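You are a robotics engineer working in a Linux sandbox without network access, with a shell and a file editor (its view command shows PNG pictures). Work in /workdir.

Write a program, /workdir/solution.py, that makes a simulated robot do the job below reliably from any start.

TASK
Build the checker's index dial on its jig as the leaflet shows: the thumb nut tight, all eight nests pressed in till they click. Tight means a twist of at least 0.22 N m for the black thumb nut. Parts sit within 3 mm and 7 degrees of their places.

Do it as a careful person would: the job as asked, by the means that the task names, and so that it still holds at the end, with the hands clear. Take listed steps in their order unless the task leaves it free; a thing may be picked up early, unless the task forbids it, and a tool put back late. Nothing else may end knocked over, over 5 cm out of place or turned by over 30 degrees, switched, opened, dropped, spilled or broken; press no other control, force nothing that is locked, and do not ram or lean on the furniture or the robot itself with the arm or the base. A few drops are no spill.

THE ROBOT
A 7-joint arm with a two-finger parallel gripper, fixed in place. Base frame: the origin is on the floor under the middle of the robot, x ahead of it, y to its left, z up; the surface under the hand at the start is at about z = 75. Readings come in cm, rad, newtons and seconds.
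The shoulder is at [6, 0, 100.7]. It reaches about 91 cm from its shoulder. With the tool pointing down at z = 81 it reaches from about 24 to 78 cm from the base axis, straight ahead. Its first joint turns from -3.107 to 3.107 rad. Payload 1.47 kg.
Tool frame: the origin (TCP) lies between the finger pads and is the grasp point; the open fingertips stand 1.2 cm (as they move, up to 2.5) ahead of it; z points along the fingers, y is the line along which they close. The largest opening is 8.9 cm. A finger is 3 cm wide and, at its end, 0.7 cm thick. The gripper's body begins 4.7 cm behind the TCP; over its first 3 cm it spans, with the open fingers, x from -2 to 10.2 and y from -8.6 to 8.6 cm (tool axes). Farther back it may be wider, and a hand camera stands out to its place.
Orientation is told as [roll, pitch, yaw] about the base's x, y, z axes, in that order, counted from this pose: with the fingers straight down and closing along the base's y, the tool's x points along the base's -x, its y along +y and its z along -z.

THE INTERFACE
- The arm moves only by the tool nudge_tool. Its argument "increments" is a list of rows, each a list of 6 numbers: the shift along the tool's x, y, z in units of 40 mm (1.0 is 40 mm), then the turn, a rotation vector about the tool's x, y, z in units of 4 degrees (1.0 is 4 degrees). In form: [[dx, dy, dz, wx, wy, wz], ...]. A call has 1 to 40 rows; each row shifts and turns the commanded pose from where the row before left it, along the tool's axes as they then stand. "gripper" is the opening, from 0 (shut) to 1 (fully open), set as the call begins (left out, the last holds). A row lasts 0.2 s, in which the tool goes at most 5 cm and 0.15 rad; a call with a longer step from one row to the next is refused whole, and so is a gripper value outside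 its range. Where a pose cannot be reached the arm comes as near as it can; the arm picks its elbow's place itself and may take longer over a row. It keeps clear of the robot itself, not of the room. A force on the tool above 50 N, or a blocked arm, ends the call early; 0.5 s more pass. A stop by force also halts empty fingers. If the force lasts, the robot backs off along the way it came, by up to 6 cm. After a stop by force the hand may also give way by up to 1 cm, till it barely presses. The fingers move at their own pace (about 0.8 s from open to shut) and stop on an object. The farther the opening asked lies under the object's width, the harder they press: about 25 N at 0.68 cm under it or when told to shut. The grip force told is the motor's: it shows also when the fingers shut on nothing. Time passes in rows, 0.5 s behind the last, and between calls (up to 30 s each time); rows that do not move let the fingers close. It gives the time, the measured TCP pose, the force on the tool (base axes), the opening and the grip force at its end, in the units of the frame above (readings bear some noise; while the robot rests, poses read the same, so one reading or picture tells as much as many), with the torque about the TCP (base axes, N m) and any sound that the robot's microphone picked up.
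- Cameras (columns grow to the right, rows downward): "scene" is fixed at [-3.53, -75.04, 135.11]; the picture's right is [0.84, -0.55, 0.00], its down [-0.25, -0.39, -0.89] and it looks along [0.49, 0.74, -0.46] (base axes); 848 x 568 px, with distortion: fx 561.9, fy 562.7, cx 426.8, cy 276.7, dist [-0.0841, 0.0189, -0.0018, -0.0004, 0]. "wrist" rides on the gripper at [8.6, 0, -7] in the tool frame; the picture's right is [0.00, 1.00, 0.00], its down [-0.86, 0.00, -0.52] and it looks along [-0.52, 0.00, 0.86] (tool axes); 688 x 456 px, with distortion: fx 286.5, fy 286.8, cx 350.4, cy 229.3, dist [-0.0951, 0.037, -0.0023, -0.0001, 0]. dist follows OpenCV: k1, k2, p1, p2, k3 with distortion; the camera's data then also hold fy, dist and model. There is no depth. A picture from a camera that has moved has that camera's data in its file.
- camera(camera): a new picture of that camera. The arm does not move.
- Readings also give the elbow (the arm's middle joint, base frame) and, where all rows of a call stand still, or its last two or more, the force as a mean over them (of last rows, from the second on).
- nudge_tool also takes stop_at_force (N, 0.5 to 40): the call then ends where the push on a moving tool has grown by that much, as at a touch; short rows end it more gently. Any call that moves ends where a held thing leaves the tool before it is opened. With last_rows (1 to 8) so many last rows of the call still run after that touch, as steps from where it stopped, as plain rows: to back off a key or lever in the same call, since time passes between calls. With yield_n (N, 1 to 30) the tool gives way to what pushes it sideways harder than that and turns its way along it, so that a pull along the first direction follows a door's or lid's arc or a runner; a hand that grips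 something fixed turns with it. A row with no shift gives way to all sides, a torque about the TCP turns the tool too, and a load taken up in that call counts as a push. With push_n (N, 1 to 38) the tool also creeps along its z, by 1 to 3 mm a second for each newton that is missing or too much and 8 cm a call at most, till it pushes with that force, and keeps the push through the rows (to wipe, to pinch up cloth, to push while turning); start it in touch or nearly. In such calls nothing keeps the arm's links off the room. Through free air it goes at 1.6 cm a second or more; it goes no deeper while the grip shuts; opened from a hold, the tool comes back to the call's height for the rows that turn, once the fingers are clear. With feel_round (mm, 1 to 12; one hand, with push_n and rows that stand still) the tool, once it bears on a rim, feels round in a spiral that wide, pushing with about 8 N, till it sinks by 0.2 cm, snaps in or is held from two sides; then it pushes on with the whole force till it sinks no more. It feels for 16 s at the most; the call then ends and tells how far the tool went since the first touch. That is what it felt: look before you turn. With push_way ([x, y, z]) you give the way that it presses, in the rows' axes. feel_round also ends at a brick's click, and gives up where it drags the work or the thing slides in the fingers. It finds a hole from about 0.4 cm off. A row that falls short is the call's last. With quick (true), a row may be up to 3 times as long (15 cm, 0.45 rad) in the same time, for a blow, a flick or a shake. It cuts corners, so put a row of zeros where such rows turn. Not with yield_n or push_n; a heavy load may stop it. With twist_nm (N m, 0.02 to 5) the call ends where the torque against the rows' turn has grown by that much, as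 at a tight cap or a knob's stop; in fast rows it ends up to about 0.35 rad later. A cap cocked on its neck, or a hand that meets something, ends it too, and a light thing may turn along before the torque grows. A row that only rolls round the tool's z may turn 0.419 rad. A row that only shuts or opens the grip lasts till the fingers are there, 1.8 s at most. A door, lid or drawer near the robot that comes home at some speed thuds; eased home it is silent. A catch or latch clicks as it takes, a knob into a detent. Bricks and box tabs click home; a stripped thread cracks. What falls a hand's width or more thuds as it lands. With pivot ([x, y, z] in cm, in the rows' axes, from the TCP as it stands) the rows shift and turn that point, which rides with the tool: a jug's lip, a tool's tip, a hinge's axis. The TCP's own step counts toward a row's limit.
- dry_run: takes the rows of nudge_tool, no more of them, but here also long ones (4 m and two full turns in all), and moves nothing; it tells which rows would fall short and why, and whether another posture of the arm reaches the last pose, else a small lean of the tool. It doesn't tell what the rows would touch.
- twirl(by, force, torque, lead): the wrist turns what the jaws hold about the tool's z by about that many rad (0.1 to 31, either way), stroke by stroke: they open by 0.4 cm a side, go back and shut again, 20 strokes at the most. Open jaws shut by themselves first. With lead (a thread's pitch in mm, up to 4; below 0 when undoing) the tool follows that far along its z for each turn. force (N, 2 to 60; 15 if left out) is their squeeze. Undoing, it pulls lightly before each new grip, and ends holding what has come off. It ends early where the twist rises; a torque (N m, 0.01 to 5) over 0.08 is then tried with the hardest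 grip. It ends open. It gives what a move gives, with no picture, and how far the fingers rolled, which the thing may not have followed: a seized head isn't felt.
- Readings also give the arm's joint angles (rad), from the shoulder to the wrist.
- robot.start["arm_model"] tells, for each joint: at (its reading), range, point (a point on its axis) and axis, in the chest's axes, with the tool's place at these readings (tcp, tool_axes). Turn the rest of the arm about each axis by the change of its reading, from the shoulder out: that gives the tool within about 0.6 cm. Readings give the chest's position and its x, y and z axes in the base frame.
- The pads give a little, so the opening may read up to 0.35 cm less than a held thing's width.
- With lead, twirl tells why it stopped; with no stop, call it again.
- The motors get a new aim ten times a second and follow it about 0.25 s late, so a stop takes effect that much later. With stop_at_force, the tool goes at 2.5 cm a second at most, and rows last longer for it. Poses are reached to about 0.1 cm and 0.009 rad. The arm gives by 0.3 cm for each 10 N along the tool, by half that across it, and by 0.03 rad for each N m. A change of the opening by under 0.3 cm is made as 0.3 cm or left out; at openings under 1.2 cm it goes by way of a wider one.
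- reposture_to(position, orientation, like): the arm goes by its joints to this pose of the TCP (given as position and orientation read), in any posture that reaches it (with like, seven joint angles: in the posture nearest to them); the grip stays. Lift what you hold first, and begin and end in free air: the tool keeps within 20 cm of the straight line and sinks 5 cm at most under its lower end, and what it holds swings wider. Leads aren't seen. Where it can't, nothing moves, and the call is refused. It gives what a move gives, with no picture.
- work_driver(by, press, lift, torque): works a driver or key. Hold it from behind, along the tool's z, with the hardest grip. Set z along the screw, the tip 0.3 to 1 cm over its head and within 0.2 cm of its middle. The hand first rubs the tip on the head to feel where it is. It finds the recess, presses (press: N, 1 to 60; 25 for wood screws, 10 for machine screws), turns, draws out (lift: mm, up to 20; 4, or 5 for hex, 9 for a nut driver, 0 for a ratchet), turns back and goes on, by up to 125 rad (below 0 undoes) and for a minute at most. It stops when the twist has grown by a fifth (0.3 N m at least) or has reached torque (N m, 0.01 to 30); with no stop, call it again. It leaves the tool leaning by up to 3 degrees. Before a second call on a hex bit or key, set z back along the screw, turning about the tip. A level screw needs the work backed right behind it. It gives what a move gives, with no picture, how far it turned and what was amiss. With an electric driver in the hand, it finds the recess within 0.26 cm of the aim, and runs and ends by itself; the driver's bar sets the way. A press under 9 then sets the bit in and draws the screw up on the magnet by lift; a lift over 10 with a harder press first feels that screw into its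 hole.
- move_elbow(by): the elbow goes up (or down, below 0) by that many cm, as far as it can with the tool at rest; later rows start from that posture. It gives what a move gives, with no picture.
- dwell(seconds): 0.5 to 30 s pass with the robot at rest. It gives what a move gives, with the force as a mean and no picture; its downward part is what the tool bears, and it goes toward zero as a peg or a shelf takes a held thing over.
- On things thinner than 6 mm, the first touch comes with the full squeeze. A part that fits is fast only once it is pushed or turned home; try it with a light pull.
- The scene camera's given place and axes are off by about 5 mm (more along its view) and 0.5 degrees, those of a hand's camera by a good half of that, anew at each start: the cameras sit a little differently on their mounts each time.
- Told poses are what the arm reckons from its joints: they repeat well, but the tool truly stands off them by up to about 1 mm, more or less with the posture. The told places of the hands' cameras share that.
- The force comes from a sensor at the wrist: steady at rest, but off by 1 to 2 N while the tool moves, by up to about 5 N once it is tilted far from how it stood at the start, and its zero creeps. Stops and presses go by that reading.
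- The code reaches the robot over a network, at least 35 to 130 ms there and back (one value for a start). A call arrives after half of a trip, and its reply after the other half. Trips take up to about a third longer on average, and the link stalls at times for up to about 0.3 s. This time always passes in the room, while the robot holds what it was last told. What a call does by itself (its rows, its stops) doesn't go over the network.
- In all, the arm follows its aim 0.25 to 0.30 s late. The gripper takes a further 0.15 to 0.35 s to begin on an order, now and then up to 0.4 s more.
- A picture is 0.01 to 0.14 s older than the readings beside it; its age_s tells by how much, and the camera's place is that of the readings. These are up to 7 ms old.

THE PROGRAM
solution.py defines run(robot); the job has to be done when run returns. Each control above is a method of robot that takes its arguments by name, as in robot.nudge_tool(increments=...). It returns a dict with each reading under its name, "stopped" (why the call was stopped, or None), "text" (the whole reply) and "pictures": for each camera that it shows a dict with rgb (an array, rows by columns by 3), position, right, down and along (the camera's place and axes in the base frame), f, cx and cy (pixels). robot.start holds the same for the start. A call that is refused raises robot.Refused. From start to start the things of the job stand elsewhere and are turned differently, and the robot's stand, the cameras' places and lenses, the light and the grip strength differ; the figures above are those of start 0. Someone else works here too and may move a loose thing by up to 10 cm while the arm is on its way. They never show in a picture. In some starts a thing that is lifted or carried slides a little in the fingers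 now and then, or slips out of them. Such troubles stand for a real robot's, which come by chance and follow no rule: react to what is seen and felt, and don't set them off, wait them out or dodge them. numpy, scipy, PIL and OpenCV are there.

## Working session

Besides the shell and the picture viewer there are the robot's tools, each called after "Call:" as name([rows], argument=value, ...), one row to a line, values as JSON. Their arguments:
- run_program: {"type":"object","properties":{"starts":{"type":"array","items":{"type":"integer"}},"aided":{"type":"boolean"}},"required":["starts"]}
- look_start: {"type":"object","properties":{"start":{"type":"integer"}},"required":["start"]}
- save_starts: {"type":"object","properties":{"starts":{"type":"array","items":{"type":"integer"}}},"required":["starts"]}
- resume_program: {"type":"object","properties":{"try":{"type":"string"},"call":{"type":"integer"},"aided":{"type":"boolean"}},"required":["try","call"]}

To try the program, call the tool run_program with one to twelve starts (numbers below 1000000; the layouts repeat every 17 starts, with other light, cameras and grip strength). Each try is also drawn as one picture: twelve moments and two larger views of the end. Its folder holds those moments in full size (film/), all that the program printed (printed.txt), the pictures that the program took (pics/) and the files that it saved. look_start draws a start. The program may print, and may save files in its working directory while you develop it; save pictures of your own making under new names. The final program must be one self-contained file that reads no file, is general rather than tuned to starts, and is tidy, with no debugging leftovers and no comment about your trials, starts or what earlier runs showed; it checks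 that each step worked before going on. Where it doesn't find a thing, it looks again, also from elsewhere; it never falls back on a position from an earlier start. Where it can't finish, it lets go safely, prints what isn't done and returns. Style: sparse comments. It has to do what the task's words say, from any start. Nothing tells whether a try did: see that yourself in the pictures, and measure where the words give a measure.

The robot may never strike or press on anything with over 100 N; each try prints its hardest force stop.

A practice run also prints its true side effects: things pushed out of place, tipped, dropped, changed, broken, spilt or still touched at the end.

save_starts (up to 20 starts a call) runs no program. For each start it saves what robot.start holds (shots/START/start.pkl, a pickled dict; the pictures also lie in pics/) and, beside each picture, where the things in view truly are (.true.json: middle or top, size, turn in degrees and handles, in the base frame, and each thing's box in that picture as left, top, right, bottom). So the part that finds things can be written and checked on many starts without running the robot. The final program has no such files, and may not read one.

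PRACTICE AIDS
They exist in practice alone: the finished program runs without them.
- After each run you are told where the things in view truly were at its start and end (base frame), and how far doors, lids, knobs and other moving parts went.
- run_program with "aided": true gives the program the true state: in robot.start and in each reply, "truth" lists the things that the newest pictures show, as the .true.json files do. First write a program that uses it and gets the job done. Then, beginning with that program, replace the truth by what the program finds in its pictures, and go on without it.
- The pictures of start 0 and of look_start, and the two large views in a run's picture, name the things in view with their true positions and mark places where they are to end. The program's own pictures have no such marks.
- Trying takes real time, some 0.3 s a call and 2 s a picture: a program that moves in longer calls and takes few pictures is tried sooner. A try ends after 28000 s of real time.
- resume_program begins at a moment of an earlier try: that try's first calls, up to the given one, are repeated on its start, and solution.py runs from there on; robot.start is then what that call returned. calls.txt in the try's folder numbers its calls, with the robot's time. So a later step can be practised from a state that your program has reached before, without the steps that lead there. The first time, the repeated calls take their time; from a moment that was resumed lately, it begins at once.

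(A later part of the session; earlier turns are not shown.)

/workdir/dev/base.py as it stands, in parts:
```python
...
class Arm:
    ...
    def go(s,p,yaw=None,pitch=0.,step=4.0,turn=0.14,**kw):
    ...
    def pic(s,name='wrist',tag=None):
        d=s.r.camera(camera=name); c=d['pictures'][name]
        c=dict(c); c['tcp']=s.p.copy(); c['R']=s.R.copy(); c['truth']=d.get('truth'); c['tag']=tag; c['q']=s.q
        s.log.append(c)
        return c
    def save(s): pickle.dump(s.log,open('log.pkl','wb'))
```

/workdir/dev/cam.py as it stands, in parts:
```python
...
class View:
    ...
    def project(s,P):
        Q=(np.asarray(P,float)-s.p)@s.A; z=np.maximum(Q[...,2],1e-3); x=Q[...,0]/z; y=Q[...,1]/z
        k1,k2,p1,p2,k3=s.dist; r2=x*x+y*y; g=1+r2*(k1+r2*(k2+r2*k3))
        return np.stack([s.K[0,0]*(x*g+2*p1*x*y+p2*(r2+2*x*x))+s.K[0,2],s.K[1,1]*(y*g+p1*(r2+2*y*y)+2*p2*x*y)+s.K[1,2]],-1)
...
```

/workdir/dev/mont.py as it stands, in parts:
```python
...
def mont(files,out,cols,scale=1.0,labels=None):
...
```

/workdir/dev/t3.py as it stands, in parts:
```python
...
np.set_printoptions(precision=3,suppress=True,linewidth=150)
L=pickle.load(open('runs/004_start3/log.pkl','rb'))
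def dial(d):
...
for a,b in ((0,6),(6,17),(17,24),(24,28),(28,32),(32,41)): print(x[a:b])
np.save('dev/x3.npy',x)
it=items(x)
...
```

View /workdir/dev/m1.png

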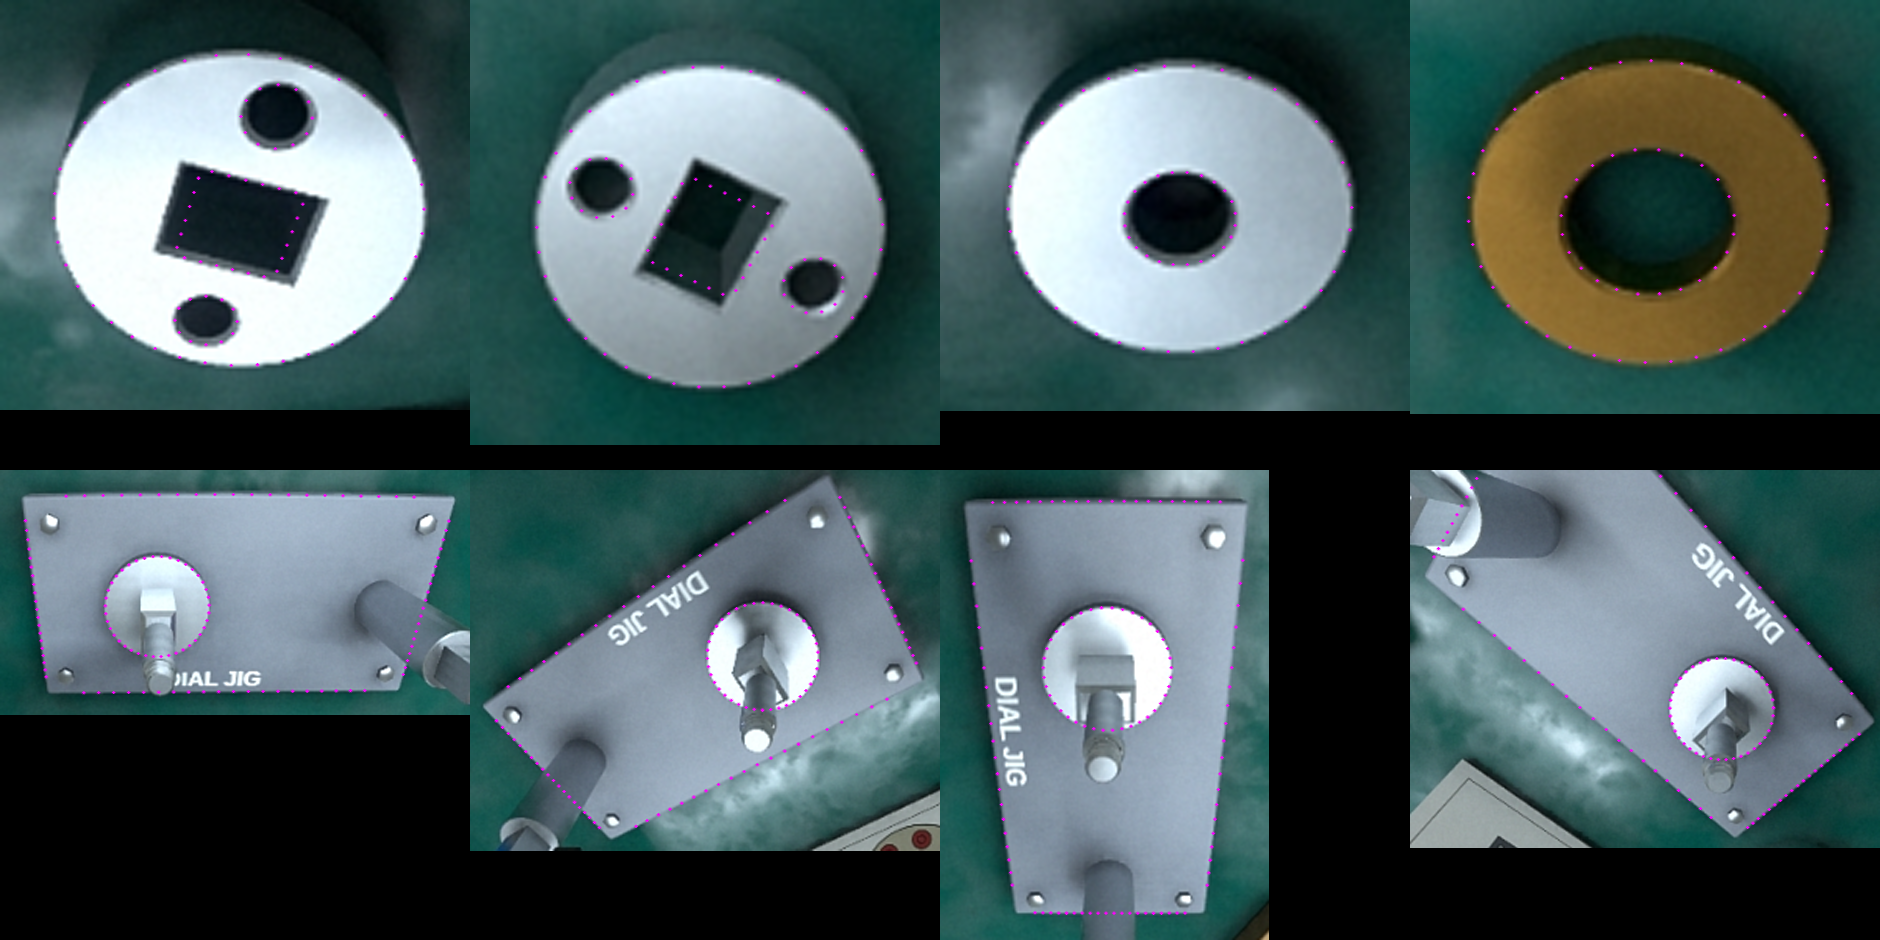

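```bash
cd /workdir; cat > dev/t4.py <<'E'
import sys; sys.path.insert(0,'dev')
from cam import *; from mont import *
np.set_printoptions(precision=3,suppress=True,linewidth=150)
L=pickle.load(open('runs/004_start3/log.pkl','rb')); x=np.load('dev/x3.npy')
V=[View(c,x[:6]) for c in L]
def side(v,c,z0=75.5,z1=86,half=3,res=.016):
    d=np.array(c)-v.p[:2]; d/=np.linalg.norm(d); u=np.array([d[1],-d[0]])
    X,Z=np.meshgrid(np.arange(-half,half,res),np.arange(z1,z0,-res))
    uv=v.project(np.stack([c[0]+u[0]*X,c[1]+u[1]*X,Z],-1)).astype(np.float32)
    im=cv2.remap(v.rgb,uv[...,0],uv[...,1],cv2.INTER_CUBIC)[...,::-1].copy()
    for z in range(int(z0)+1,int(z1)+1):
        r=int((z1-z)/res); cv2.line(im,(0,r),(25,r),(0,255,255),1); cv2.putText(im,str(z),(28,r+5),0,.5,(0,255,255),1)
    for t in range(-2,3):
        q=int((t+half)/res); cv2.line(im,(q,0),(q,20),(0,255,255),1)
    return im
S=(44.762,13.944); P=(44.762,13.944-11)
mont([side(V[i],S) for i in (13,28,27,16,33)]+[side(V[i],P) for i in (9,12,28,8,16)],'dev/m1.png',5)
E
python dev/t4.py
```

```text
(no output)
```

View /workdir/dev/m1.png

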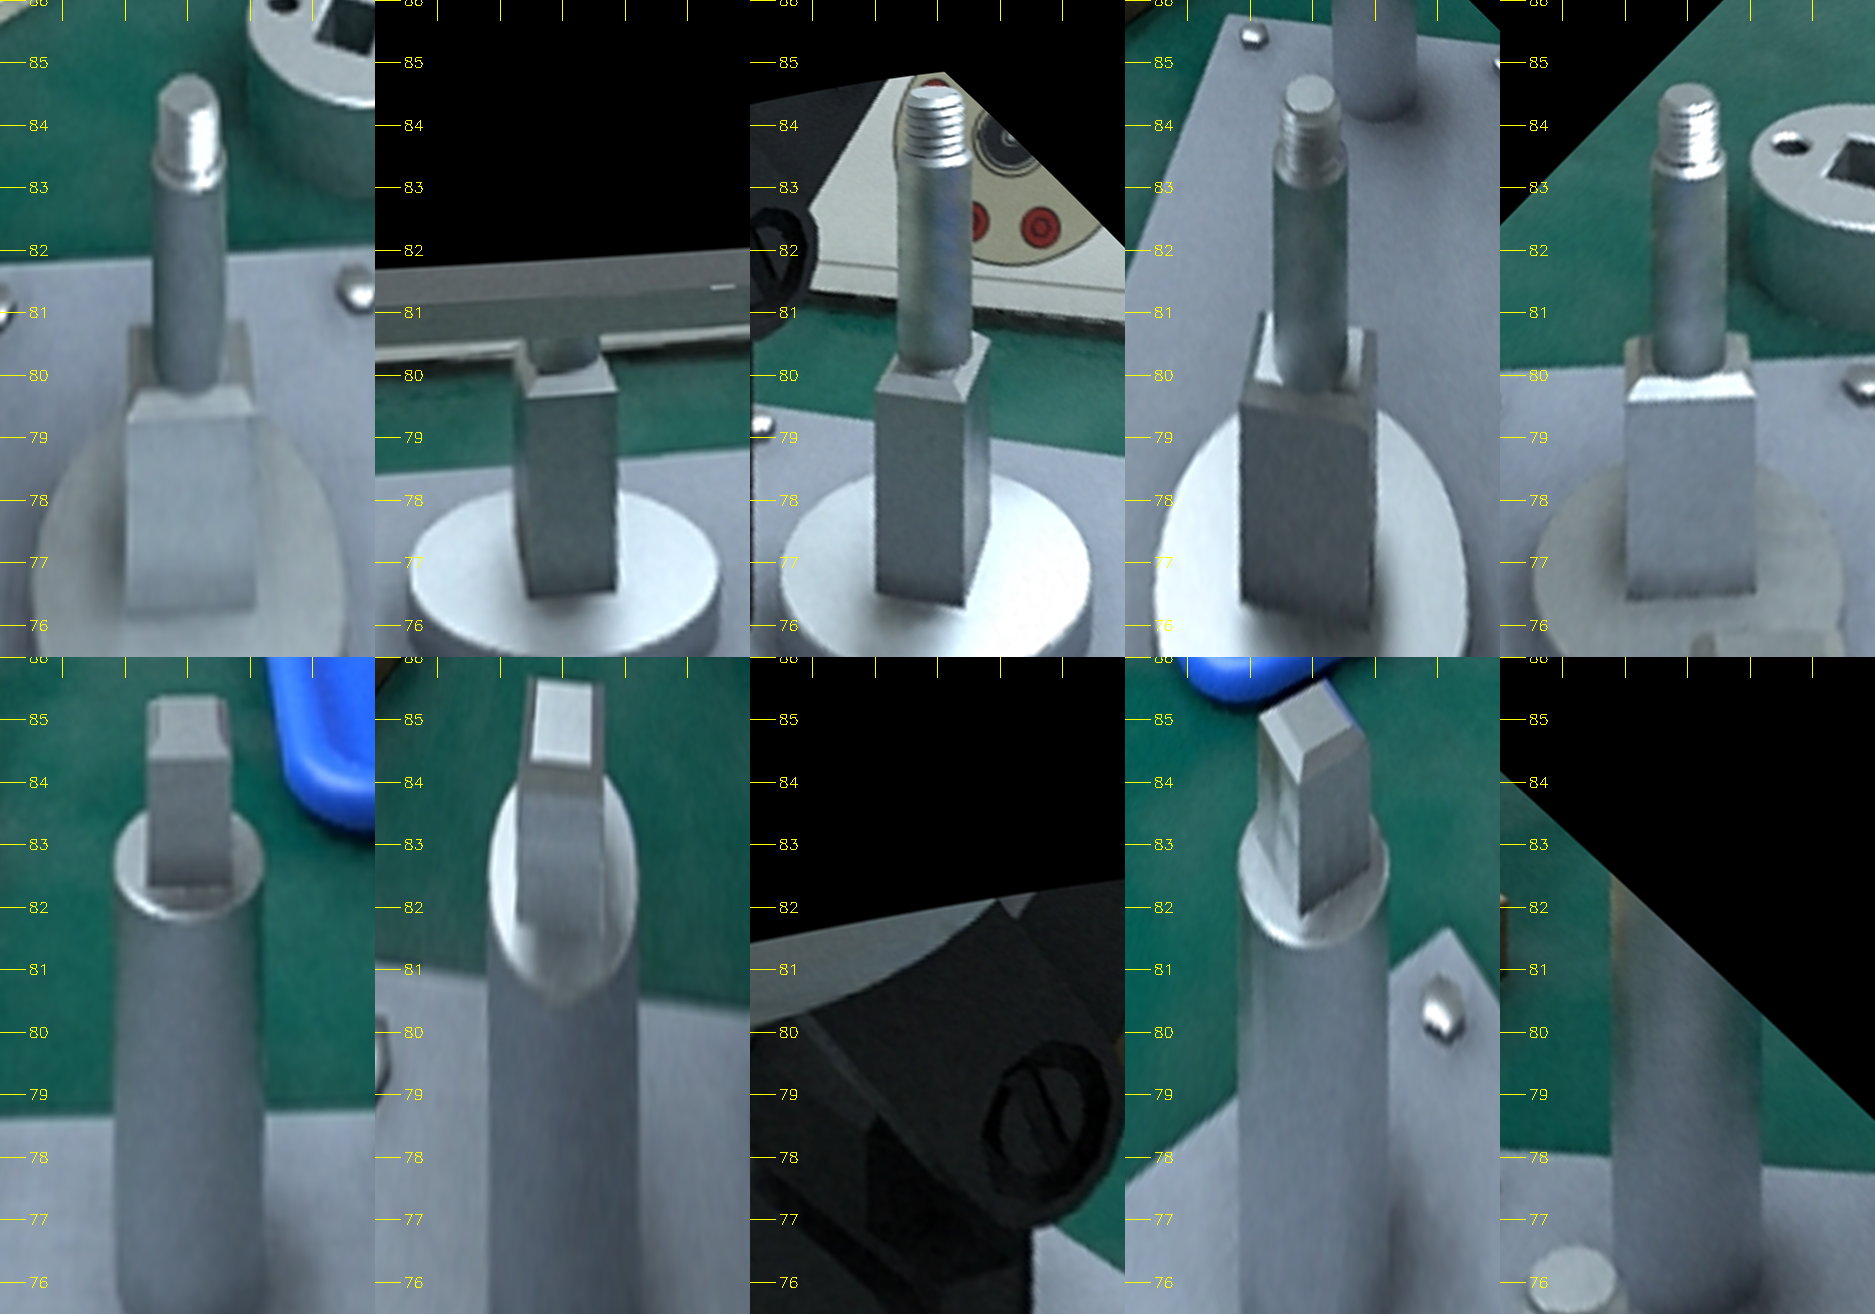

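```bash
cd /workdir; cat dev/base.py > solution.py; cat >> solution.py <<'E'
def run(robot):
    a=Arm(robot)
    az=np.arctan2(a.p[1],a.p[0]); th=np.radians(20 if a.q[6]>0 else -20)
    def at(az): return [36*np.cos(az),36*np.sin(az),110]
    a.go(at(az),az+th)
    A=np.radians([-40,-5,30,65])
    for b in (A if az<.2 else A[::-1]):
        if abs(b-az)>.7: m=(az+b)/2; a.go(at(m),m+th)
        a.go(at(b),b+th); a.pic(tag='survey'); az=b
    a.pic('scene')
    a.save()
E
```

```text
(no output)
```

Call:
run_program(starts=[0,1,2,3,4,5,6,7,8], aided=true)

```text
start 0: the program ran to its end; ended at 9 s after 10 calls; force stops 0; side effects: none; picture: runs/005_start0/film.png
truly, at the start (base frame, cm): bronze thrust ring middle [27.2, -2.9, 75.5], turned -61.0 degrees; dial hub middle [27.3, 12.1, 76.2], turned 32.0 degrees; index dial middle [31.8, 33.0, 76.1], turned -91.0 degrees; steel clamp ring middle [44.5, 21.8, 75.5], turned 93.0 degrees; steel dowel middle [44.5, -17.0, 77.4], turned -58.0 degrees; steel dowel middle [46.8, -20.7, 77.4], turned -58.0 degrees; yellow reject gate middle [58.6, -33.9, 76.0], turned 24.0 degrees; red nest middle [26.9, -15.9, 76.3], turned -91.0 degrees; red nest middle [26.8, -21.1, 76.3], turned -91.0 degrees; red nest middle [26.7, -26.3, 76.3], turned -91.0 degrees; red nest middle [26.6, -31.5, 76.3], turned -91.0 degrees; red nest middle [32.3, -16.0, 76.3], turned -91.0 degrees; red nest middle [32.2, -21.2, 76.3], turned -91.0 degrees; red nest middle [32.1, -26.4, 76.3], turned -91.0 degrees; red nest middle [32.0, -31.6, 76.3], turned -91.0 degrees; black thumb nut middle [50.4, 48.5, 76.1], turned 122.0 degrees
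truly, at the end (base frame, cm): bronze thrust ring middle [27.2, -2.9, 75.5], turned -61.0 degrees; dial hub middle [27.3, 12.1, 76.2], turned 32.0 degrees; index dial middle [31.8, 33.0, 76.1], turned -91.0 degrees; steel clamp ring middle [44.5, 21.8, 75.5], turned 93.0 degrees; steel dowel middle [44.5, -17.0, 77.4], turned -58.0 degrees; steel dowel middle [46.8, -20.7, 77.4], turned -58.0 degrees; yellow reject gate middle [58.6, -33.9, 76.0], turned 24.0 degrees; red nest middle [26.9, -15.9, 76.3], turned -91.0 degrees; red nest middle [26.8, -21.1, 76.3], turned -91.0 degrees; red nest middle [26.7, -26.3, 76.3], turned -91.0 degrees; red nest middle [26.6, -31.5, 76.3], turned -91.0 degrees; red nest middle [32.3, -16.0, 76.3], turned -91.0 degrees; red nest middle [32.2, -21.2, 76.3], turned -91.0 degrees; red nest middle [32.1, -26.4, 76.3], turned -91.0 degrees; red nest middle [32.0, -31.6, 76.3], turned -91.0 degrees; black thumb nut middle [50.4, 48.5, 76.1], turned 122.0 degrees

start 1: the program ran to its end; ended at 10 s after 11 calls; force stops 0; side effects: none; picture: runs/005_start1/film.png
truly, at the start (base frame, cm): bronze thrust ring middle [22.1, 32.5, 75.5], turned 95.0 degrees; dial hub middle [24.0, 53.8, 76.2], turned -48.0 degrees; index dial middle [13.9, 44.8, 76.1], turned -43.0 degrees; steel clamp ring middle [8.7, 63.0, 75.5], turned -149.0 degrees; steel dowel middle [53.2, 28.5, 77.4], turned -44.0 degrees; steel dowel middle [56.3, 25.4, 77.4], turned -44.0 degrees; yellow reject gate middle [49.2, 36.7, 76.0], turned 7.0 degrees; red nest middle [44.7, 11.8, 76.3], turned -42.0 degrees; red nest middle [48.6, 8.3, 76.3], turned -42.0 degrees; red nest middle [52.5, 4.9, 76.3], turned -42.0 degrees; red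 nest middle [56.4, 1.4, 76.3], turned -42.0 degrees; red nest middle [48.3, 15.8, 76.3], turned -42.0 degrees; red nest middle [52.2, 12.4, 76.3], turned -42.0 degrees; red nest middle [56.1, 8.9, 76.3], turned -42.0 degrees; red nest middle [60.0, 5.4, 76.3], turned -42.0 degrees; black thumb nut middle [1.6, 52.6, 76.1], turned -157.0 degrees
truly, at the end (base frame, cm): bronze thrust ring middle [22.1, 32.5, 75.5], turned 95.0 degrees; dial hub middle [24.0, 53.8, 76.2], turned -48.0 degrees; index dial middle [13.9, 44.8, 76.1], turned -43.0 degrees; steel clamp ring middle [8.7, 63.0, 75.5], turned -149.0 degrees; steel dowel middle [53.2, 28.5, 77.4], turned -44.0 degrees; steel dowel middle [56.3, 25.4, 77.4], turned -44.0 degrees; yellow reject gate middle [49.2, 36.7, 76.0], turned 7.0 degrees; red nest middle [44.7, 11.8, 76.3], turned -42.0 degrees; red nest middle [48.6, 8.3, 76.3], turned -42.0 degrees; red nest middle [52.5, 4.9, 76.3], turned -42.0 degrees; red nest middle [56.4, 1.4, 76.3], turned -42.0 degrees; red nest middle [48.3, 15.8, 76.3], turned -42.0 degrees; red nest middle [52.2, 12.4, 76.3], turned -42.0 degrees; red nest middle [56.1, 8.9, 76.3], turned -42.0 degrees; red nest middle [60.0, 5.4, 76.3], turned -42.0 degrees; black thumb nut middle [1.6, 52.6, 76.1], turned -157.0 degrees

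start 2: the program ran to its end; ended at 10 s after 10 calls; force stops 0; side effects: none; picture: runs/005_start2/film.png
truly, at the start (base frame, cm): bronze thrust ring middle [46.3, 5.7, 75.5], turned -21.0 degrees; dial hub middle [29.2, -0.1, 76.2], turned 29.0 degrees; index dial middle [31.7, 14.7, 76.1], turned -96.0 degrees; steel clamp ring middle [39.8, 31.2, 75.5], turned -161.0 degrees; steel dowel middle [48.7, -29.9, 77.4], turned -90.0 degrees; steel dowel middle [48.7, -34.3, 77.4], turned -90.0 degrees; yellow reject gate middle [45.9, -42.1, 76.0], turned -173.0 degrees; red nest middle [27.8, -25.9, 76.3], turned -91.0 degrees; red nest middle [27.7, -31.1, 76.3], turned -91.0 degrees; red nest middle [27.7, -36.3, 76.3], turned -91.0 degrees; red nest middle [27.6, -41.5, 76.3], turned -91.0 degrees; red nest middle [33.2, -25.9, 76.3], turned -91.0 degrees; red nest middle [33.1, -31.1, 76.3], turned -91.0 degrees; red nest middle [33.1, -36.3, 76.3], turned -91.0 degrees; red nest middle [33.0, -41.5, 76.3], turned -91.0 degrees; black thumb nut middle [46.0, 20.0, 76.1], turned -143.0 degrees
truly, at the end (base frame, cm): bronze thrust ring middle [46.3, 5.7, 75.5], turned -21.0 degrees; dial hub middle [29.2, -0.1, 76.2], turned 29.0 degrees; index dial middle [31.7, 14.7, 76.1], turned -96.0 degrees; steel clamp ring middle [39.8, 31.2, 75.5], turned -161.0 degrees; steel dowel middle [48.7, -29.9, 77.4], turned -90.0 degrees; steel dowel middle [48.7, -34.3, 77.4], turned -90.0 degrees; yellow reject gate middle [45.9, -42.1, 76.0], turned -173.0 degrees; red nest middle [27.8, -25.9, 76.3], turned -91.0 degrees; red nest middle [27.7, -31.1, 76.3], turned -91.0 degrees; red nest middle [27.7, -36.3, 76.3], turned -91.0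 degrees; red nest middle [27.6, -41.5, 76.3], turned -91.0 degrees; red nest middle [33.2, -25.9, 76.3], turned -91.0 degrees; red nest middle [33.1, -31.1, 76.3], turned -91.0 degrees; red nest middle [33.1, -36.3, 76.3], turned -91.0 degrees; red nest middle [33.0, -41.5, 76.3], turned -91.0 degrees; black thumb nut middle [46.0, 20.0, 76.1], turned -143.0 degrees

start 3: the program ran to its end; ended at 10 s after 10 calls; force stops 0; side effects: none; picture: runs/005_start3/film.png
truly, at the start (base frame, cm): bronze thrust ring middle [31.9, 17.1, 75.5], turned -40.0 degrees; dial hub middle [49.8, 25.1, 76.2], turned 153.0 degrees; index dial middle [34.7, 35.5, 76.1], turned -7.0 degrees; steel clamp ring middle [50.6, 50.4, 75.5], turned -71.0 degrees; steel dowel middle [54.6, -1.9, 77.4], turned -118.0 degrees; steel dowel middle [52.5, -5.8, 77.4], turned -118.0 degrees; red nest middle [32.0, -11.4, 76.3], turned -90.0 degrees; red nest middle [32.1, -16.6, 76.3], turned -90.0 degrees; red nest middle [32.1, -21.8, 76.3], turned -90.0 degrees; red nest middle [32.1, -27.0, 76.3], turned -90.0 degrees; red nest middle [37.4, -11.4, 76.3], turned -90.0 degrees; red nest middle [37.5, -16.6, 76.3], turned -90.0 degrees; red nest middle [37.5, -21.8, 76.3], turned -90.0 degrees; red nest middle [37.5, -27.0, 76.3], turned -90.0 degrees; black thumb nut middle [32.4, 51.8, 76.1], turned 151.0 degrees; leaflet middle [66.1, 27.2, 88.3], turned -89.0 degrees
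truly, at the end (base frame, cm): bronze thrust ring middle [31.9, 17.1, 75.5], turned -40.0 degrees; dial hub middle [49.8, 25.1, 76.2], turned 153.0 degrees; index dial middle [34.7, 35.5, 76.1], turned -7.0 degrees; steel clamp ring middle [50.6, 50.4, 75.5], turned -71.0 degrees; steel dowel middle [54.6, -1.9, 77.4], turned -118.0 degrees; steel dowel middle [52.5, -5.8, 77.4], turned -118.0 degrees; yellow reject gate middle [67.8, -26.3, 76.0], turned 144.0 degrees; red nest middle [32.0, -11.4, 76.3], turned -90.0 degrees; red nest middle [32.1, -16.6, 76.3], turned -90.0 degrees; red nest middle [32.1, -21.8, 76.3], turned -90.0 degrees; red nest middle [32.1, -27.0, 76.3], turned -90.0 degrees; red nest middle [37.4, -11.4, 76.3], turned -90.0 degrees; red nest middle [37.5, -16.6, 76.3], turned -90.0 degrees; red nest middle [37.5, -21.8, 76.3], turned -90.0 degrees; red nest middle [37.5, -27.0, 76.3], turned -90.0 degrees; black thumb nut middle [32.4, 51.8, 76.1], turned 151.0 degrees

start 4: the program ran to its end; ended at 9 s after 10 calls; force stops 0; side effects: none; picture: runs/005_start4/film.png
truly, at the start (base frame, cm): bronze thrust ring middle [52.7, 39.0, 75.5], turned 31.0 degrees; dial hub middle [27.2, 56.4, 76.2], turned -108.0 degrees; index dial middle [12.4, 51.6, 76.1], turned -45.0 degrees; steel clamp ring middle [22.3, 39.7, 75.5], turned -158.0 degrees; steel dowel middle [54.2, 30.3, 77.4], turned -38.0 degrees; steel dowel middle [57.6, 27.6, 77.4], turned -38.0 degrees; yellow reject gate middle [72.2, 16.4, 76.0], turned -172.0 degrees; red nest middle [46.4, 14.9, 76.3], turned -37.0 degrees; red nest middle [50.5, 11.7, 76.3], turned -37.0 degrees; red nest middle [54.7, 8.6, 76.3], turned -37.0 degrees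; red nest middle [58.8, 5.4, 76.3], turned -37.0 degrees; red nest middle [49.7, 19.2, 76.3], turned -37.0 degrees; red nest middle [53.8, 16.0, 76.3], turned -37.0 degrees; red nest middle [57.9, 12.8, 76.3], turned -37.0 degrees; red nest middle [62.1, 9.7, 76.3], turned -37.0 degrees; black thumb nut middle [20.2, 66.6, 76.1], turned -169.0 degrees
truly, at the end (base frame, cm): bronze thrust ring middle [52.7, 39.0, 75.5], turned 31.0 degrees; dial hub middle [27.2, 56.4, 76.2], turned -108.0 degrees; index dial middle [12.4, 51.6, 76.1], turned -45.0 degrees; steel clamp ring middle [22.3, 39.7, 75.5], turned -158.0 degrees; steel dowel middle [54.2, 30.3, 77.4], turned -38.0 degrees; steel dowel middle [57.6, 27.6, 77.4], turned -38.0 degrees; yellow reject gate middle [72.2, 16.4, 76.0], turned -172.0 degrees; red nest middle [46.4, 14.9, 76.3], turned -37.0 degrees; red nest middle [50.5, 11.7, 76.3], turned -37.0 degrees; red nest middle [54.7, 8.6, 76.3], turned -37.0 degrees; red nest middle [58.8, 5.4, 76.3], turned -37.0 degrees; red nest middle [49.7, 19.2, 76.3], turned -37.0 degrees; red nest middle [53.8, 16.0, 76.3], turned -37.0 degrees; red nest middle [57.9, 12.8, 76.3], turned -37.0 degrees; red nest middle [62.1, 9.7, 76.3], turned -37.0 degrees; black thumb nut middle [20.2, 66.6, 76.1], turned -169.0 degrees

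start 5: the program ran to its end; ended at 10 s after 10 calls; force stops 0; side effects: none; picture: runs/005_start5/film.png
truly, at the start (base frame, cm): bronze thrust ring middle [53.2, 2.9, 75.5], turned -17.0 degrees; dial hub middle [51.8, 30.5, 76.2], turned 172.0 degrees; index dial middle [36.1, 20.9, 76.1], turned -169.0 degrees; steel clamp ring middle [48.0, 39.0, 75.5], turned -19.0 degrees; steel dowel middle [55.6, -15.8, 77.4], turned -100.0 degrees; steel dowel middle [54.8, -20.1, 77.4], turned -100.0 degrees; yellow reject gate middle [53.3, -34.3, 76.0], turned -94.0 degrees; red nest middle [35.3, -21.6, 76.3], turned -91.0 degrees; red nest middle [35.2, -26.8, 76.3], turned -91.0 degrees; red nest middle [35.1, -32.0, 76.3], turned -91.0 degrees; red nest middle [35.0, -37.2, 76.3], turned -91.0 degrees; red nest middle [40.7, -21.7, 76.3], turned -91.0 degrees; red nest middle [40.6, -26.9, 76.3], turned -91.0 degrees; red nest middle [40.5, -32.1, 76.3], turned -91.0 degrees; red nest middle [40.4, -37.3, 76.3], turned -91.0 degrees; black thumb nut middle [39.6, 40.2, 76.1], turned 43.0 degrees
truly, at the end (base frame, cm): bronze thrust ring middle [53.2, 2.9, 75.5], turned -17.0 degrees; dial hub middle [51.8, 30.5, 76.2], turned 172.0 degrees; index dial middle [36.1, 20.9, 76.1], turned -169.0 degrees; steel clamp ring middle [48.0, 39.0, 75.5], turned -19.0 degrees; steel dowel middle [55.6, -15.8, 77.4], turned -100.0 degrees; steel dowel middle [54.8, -20.1, 77.4], turned -100.0 degrees; yellow reject gate middle [53.3, -34.3, 76.0], turned -94.0 degrees; red nest middle [35.3, -21.6, 76.3], turned -91.0 degrees; red nest middle [35.2, -26.8, 76.3], turned -91.0 degrees; red nest middle [35.1, -32.0, 76.3], turned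 -91.0 degrees; red nest middle [35.0, -37.2, 76.3], turned -91.0 degrees; red nest middle [40.7, -21.7, 76.3], turned -91.0 degrees; red nest middle [40.6, -26.9, 76.3], turned -91.0 degrees; red nest middle [40.5, -32.1, 76.3], turned -91.0 degrees; red nest middle [40.4, -37.3, 76.3], turned -91.0 degrees; black thumb nut middle [39.6, 40.2, 76.1], turned 43.0 degrees

start 6: the program ran to its end; ended at 10 s after 11 calls; force stops 0; side effects: none; picture: runs/005_start6/film.png
truly, at the start (base frame, cm): bronze thrust ring middle [51.8, 14.0, 75.5], turned 165.0 degrees; dial hub middle [52.3, 25.9, 76.2], turned -165.0 degrees; index dial middle [35.5, 26.4, 76.1], turned -89.0 degrees; steel clamp ring middle [54.9, 44.4, 75.5], turned 152.0 degrees; steel dowel middle [53.6, -6.1, 77.4], turned -88.0 degrees; steel dowel middle [53.8, -10.5, 77.4], turned -88.0 degrees; yellow reject gate middle [61.1, -39.8, 76.0], turned 113.0 degrees; red nest middle [32.0, -20.6, 76.3], turned -79.0 degrees; red nest middle [33.0, -25.7, 76.3], turned -79.0 degrees; red nest middle [34.1, -30.8, 76.3], turned -79.0 degrees; red nest middle [35.1, -35.9, 76.3], turned -79.0 degrees; red nest middle [37.3, -19.6, 76.3], turned -79.0 degrees; red nest middle [38.3, -24.7, 76.3], turned -79.0 degrees; red nest middle [39.3, -29.8, 76.3], turned -79.0 degrees; red nest middle [40.4, -34.9, 76.3], turned -79.0 degrees; black thumb nut middle [39.7, 43.7, 76.1], turned -18.0 degrees
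truly, at the end (base frame, cm): bronze thrust ring middle [51.8, 14.0, 75.5], turned 165.0 degrees; dial hub middle [52.3, 25.9, 76.2], turned -165.0 degrees; index dial middle [35.5, 26.4, 76.1], turned -89.0 degrees; steel clamp ring middle [54.9, 44.4, 75.5], turned 152.0 degrees; steel dowel middle [53.6, -6.1, 77.4], turned -88.0 degrees; steel dowel middle [53.8, -10.5, 77.4], turned -88.0 degrees; yellow reject gate middle [61.1, -39.8, 76.0], turned 113.0 degrees; red nest middle [32.0, -20.6, 76.3], turned -79.0 degrees; red nest middle [33.0, -25.7, 76.3], turned -79.0 degrees; red nest middle [34.1, -30.8, 76.3], turned -79.0 degrees; red nest middle [35.1, -35.9, 76.3], turned -79.0 degrees; red nest middle [37.3, -19.6, 76.3], turned -79.0 degrees; red nest middle [38.3, -24.7, 76.3], turned -79.0 degrees; red nest middle [39.3, -29.8, 76.3], turned -79.0 degrees; red nest middle [40.4, -34.9, 76.3], turned -79.0 degrees; black thumb nut middle [39.7, 43.7, 76.1], turned -18.0 degrees

start 7: the program ran to its end; ended at 11 s after 10 calls; force stops 0; side effects: none; picture: runs/005_start7/film.png
truly, at the start (base frame, cm): bronze thrust ring middle [56.7, 21.7, 75.5], turned 81.0 degrees; dial hub middle [56.0, 40.3, 76.2], turned -12.0 degrees; index dial middle [41.5, 28.6, 76.1], turned -96.0 degrees; steel clamp ring middle [42.8, 47.8, 75.5], turned 148.0 degrees; steel dowel middle [56.5, -16.6, 77.4], turned -86.0 degrees; steel dowel middle [56.9, -21.0, 77.4], turned -86.0 degrees; yellow reject gate middle [55.8, -30.2, 76.0], turned 169.0 degrees; red nest middle [37.9, -13.8, 76.3], turned -94.0 degrees; red nest middle [37.6, -19.0, 76.3], turned -94.0 degrees; red nest middle [37.2, -24.2, 76.3], turned -94.0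 degrees; red nest middle [36.9, -29.4, 76.3], turned -94.0 degrees; red nest middle [43.3, -14.2, 76.3], turned -94.0 degrees; red nest middle [42.9, -19.3, 76.3], turned -94.0 degrees; red nest middle [42.6, -24.5, 76.3], turned -94.0 degrees; red nest middle [42.2, -29.7, 76.3], turned -94.0 degrees; black thumb nut middle [58.2, 51.5, 76.1], turned 12.0 degrees
truly, at the end (base frame, cm): index dial middle [41.5, 28.6, 76.1], turned -96.0 degrees; steel clamp ring middle [42.8, 47.8, 75.5], turned 148.0 degrees; steel dowel middle [56.5, -16.6, 77.4], turned -86.0 degrees; steel dowel middle [56.9, -21.0, 77.4], turned -86.0 degrees; yellow reject gate middle [55.8, -30.2, 76.0], turned 169.0 degrees; red nest middle [37.9, -13.8, 76.3], turned -94.0 degrees; red nest middle [37.6, -19.0, 76.3], turned -94.0 degrees; red nest middle [37.2, -24.2, 76.3], turned -94.0 degrees; red nest middle [36.9, -29.4, 76.3], turned -94.0 degrees; red nest middle [43.3, -14.2, 76.3], turned -94.0 degrees; red nest middle [42.9, -19.3, 76.3], turned -94.0 degrees; red nest middle [42.6, -24.5, 76.3], turned -94.0 degrees; red nest middle [42.2, -29.7, 76.3], turned -94.0 degrees; nest tray middle [40.1, -21.8, 75.7], turned -94.0 degrees

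start 8: the program ran to its end; ended at 13 s after 11 calls; force stops 0; side effects: none; picture: runs/005_start8/film.png
truly, at the start (base frame, cm): bronze thrust ring middle [23.5, 57.3, 75.5], turned -9.0 degrees; dial hub middle [-4.6, 56.6, 76.2], turned 98.0 degrees; index dial middle [9.4, 48.4, 76.1], turned 122.0 degrees; steel clamp ring middle [11.6, 68.2, 75.5], turned 17.0 degrees; steel dowel middle [52.1, 26.9, 77.4], turned -68.0 degrees; steel dowel middle [53.7, 22.9, 77.4], turned -68.0 degrees; yellow reject gate middle [50.1, 44.3, 76.0], turned -90.0 degrees; red nest middle [36.0, 16.0, 76.3], turned -42.0 degrees; red nest middle [39.9, 12.5, 76.3], turned -42.0 degrees; red nest middle [43.8, 9.0, 76.3], turned -42.0 degrees; red nest middle [47.6, 5.5, 76.3], turned -42.0 degrees; red nest middle [39.6, 20.0, 76.3], turned -42.0 degrees; red nest middle [43.5, 16.5, 76.3], turned -42.0 degrees; red nest middle [47.4, 13.0, 76.3], turned -42.0 degrees; red nest middle [51.2, 9.6, 76.3], turned -42.0 degrees; black thumb nut middle [3.5, 65.2, 76.1], turned 41.0 degrees
truly, at the end (base frame, cm): bronze thrust ring middle [23.5, 57.3, 75.5], turned -9.0 degrees; dial hub middle [-4.6, 56.6, 76.2], turned 98.0 degrees; index dial middle [9.4, 48.4, 76.1], turned 122.0 degrees; steel clamp ring middle [11.6, 68.2, 75.5], turned 17.0 degrees; steel dowel middle [52.1, 26.9, 77.4], turned -68.0 degrees; steel dowel middle [53.7, 22.9, 77.4], turned -68.0 degrees; yellow reject gate middle [50.1, 44.3, 76.0], turned -90.0 degrees; red nest middle [36.0, 16.0, 76.3], turned -42.0 degrees; red nest middle [39.9, 12.5, 76.3], turned -42.0 degrees; red nest middle [43.8, 9.0, 76.3], turned -42.0 degrees; red nest middle [47.6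, 5.5, 76.3], turned -42.0 degrees; red nest middle [39.6, 20.0, 76.3], turned -42.0 degrees; red nest middle [43.5, 16.5, 76.3], turned -42.0 degrees; red nest middle [47.4, 13.0, 76.3], turned -42.0 degrees; red nest middle [51.2, 9.6, 76.3], turned -42.0 degrees; black thumb nut middle [3.5, 65.2, 76.1], turned 41.0 degrees
```

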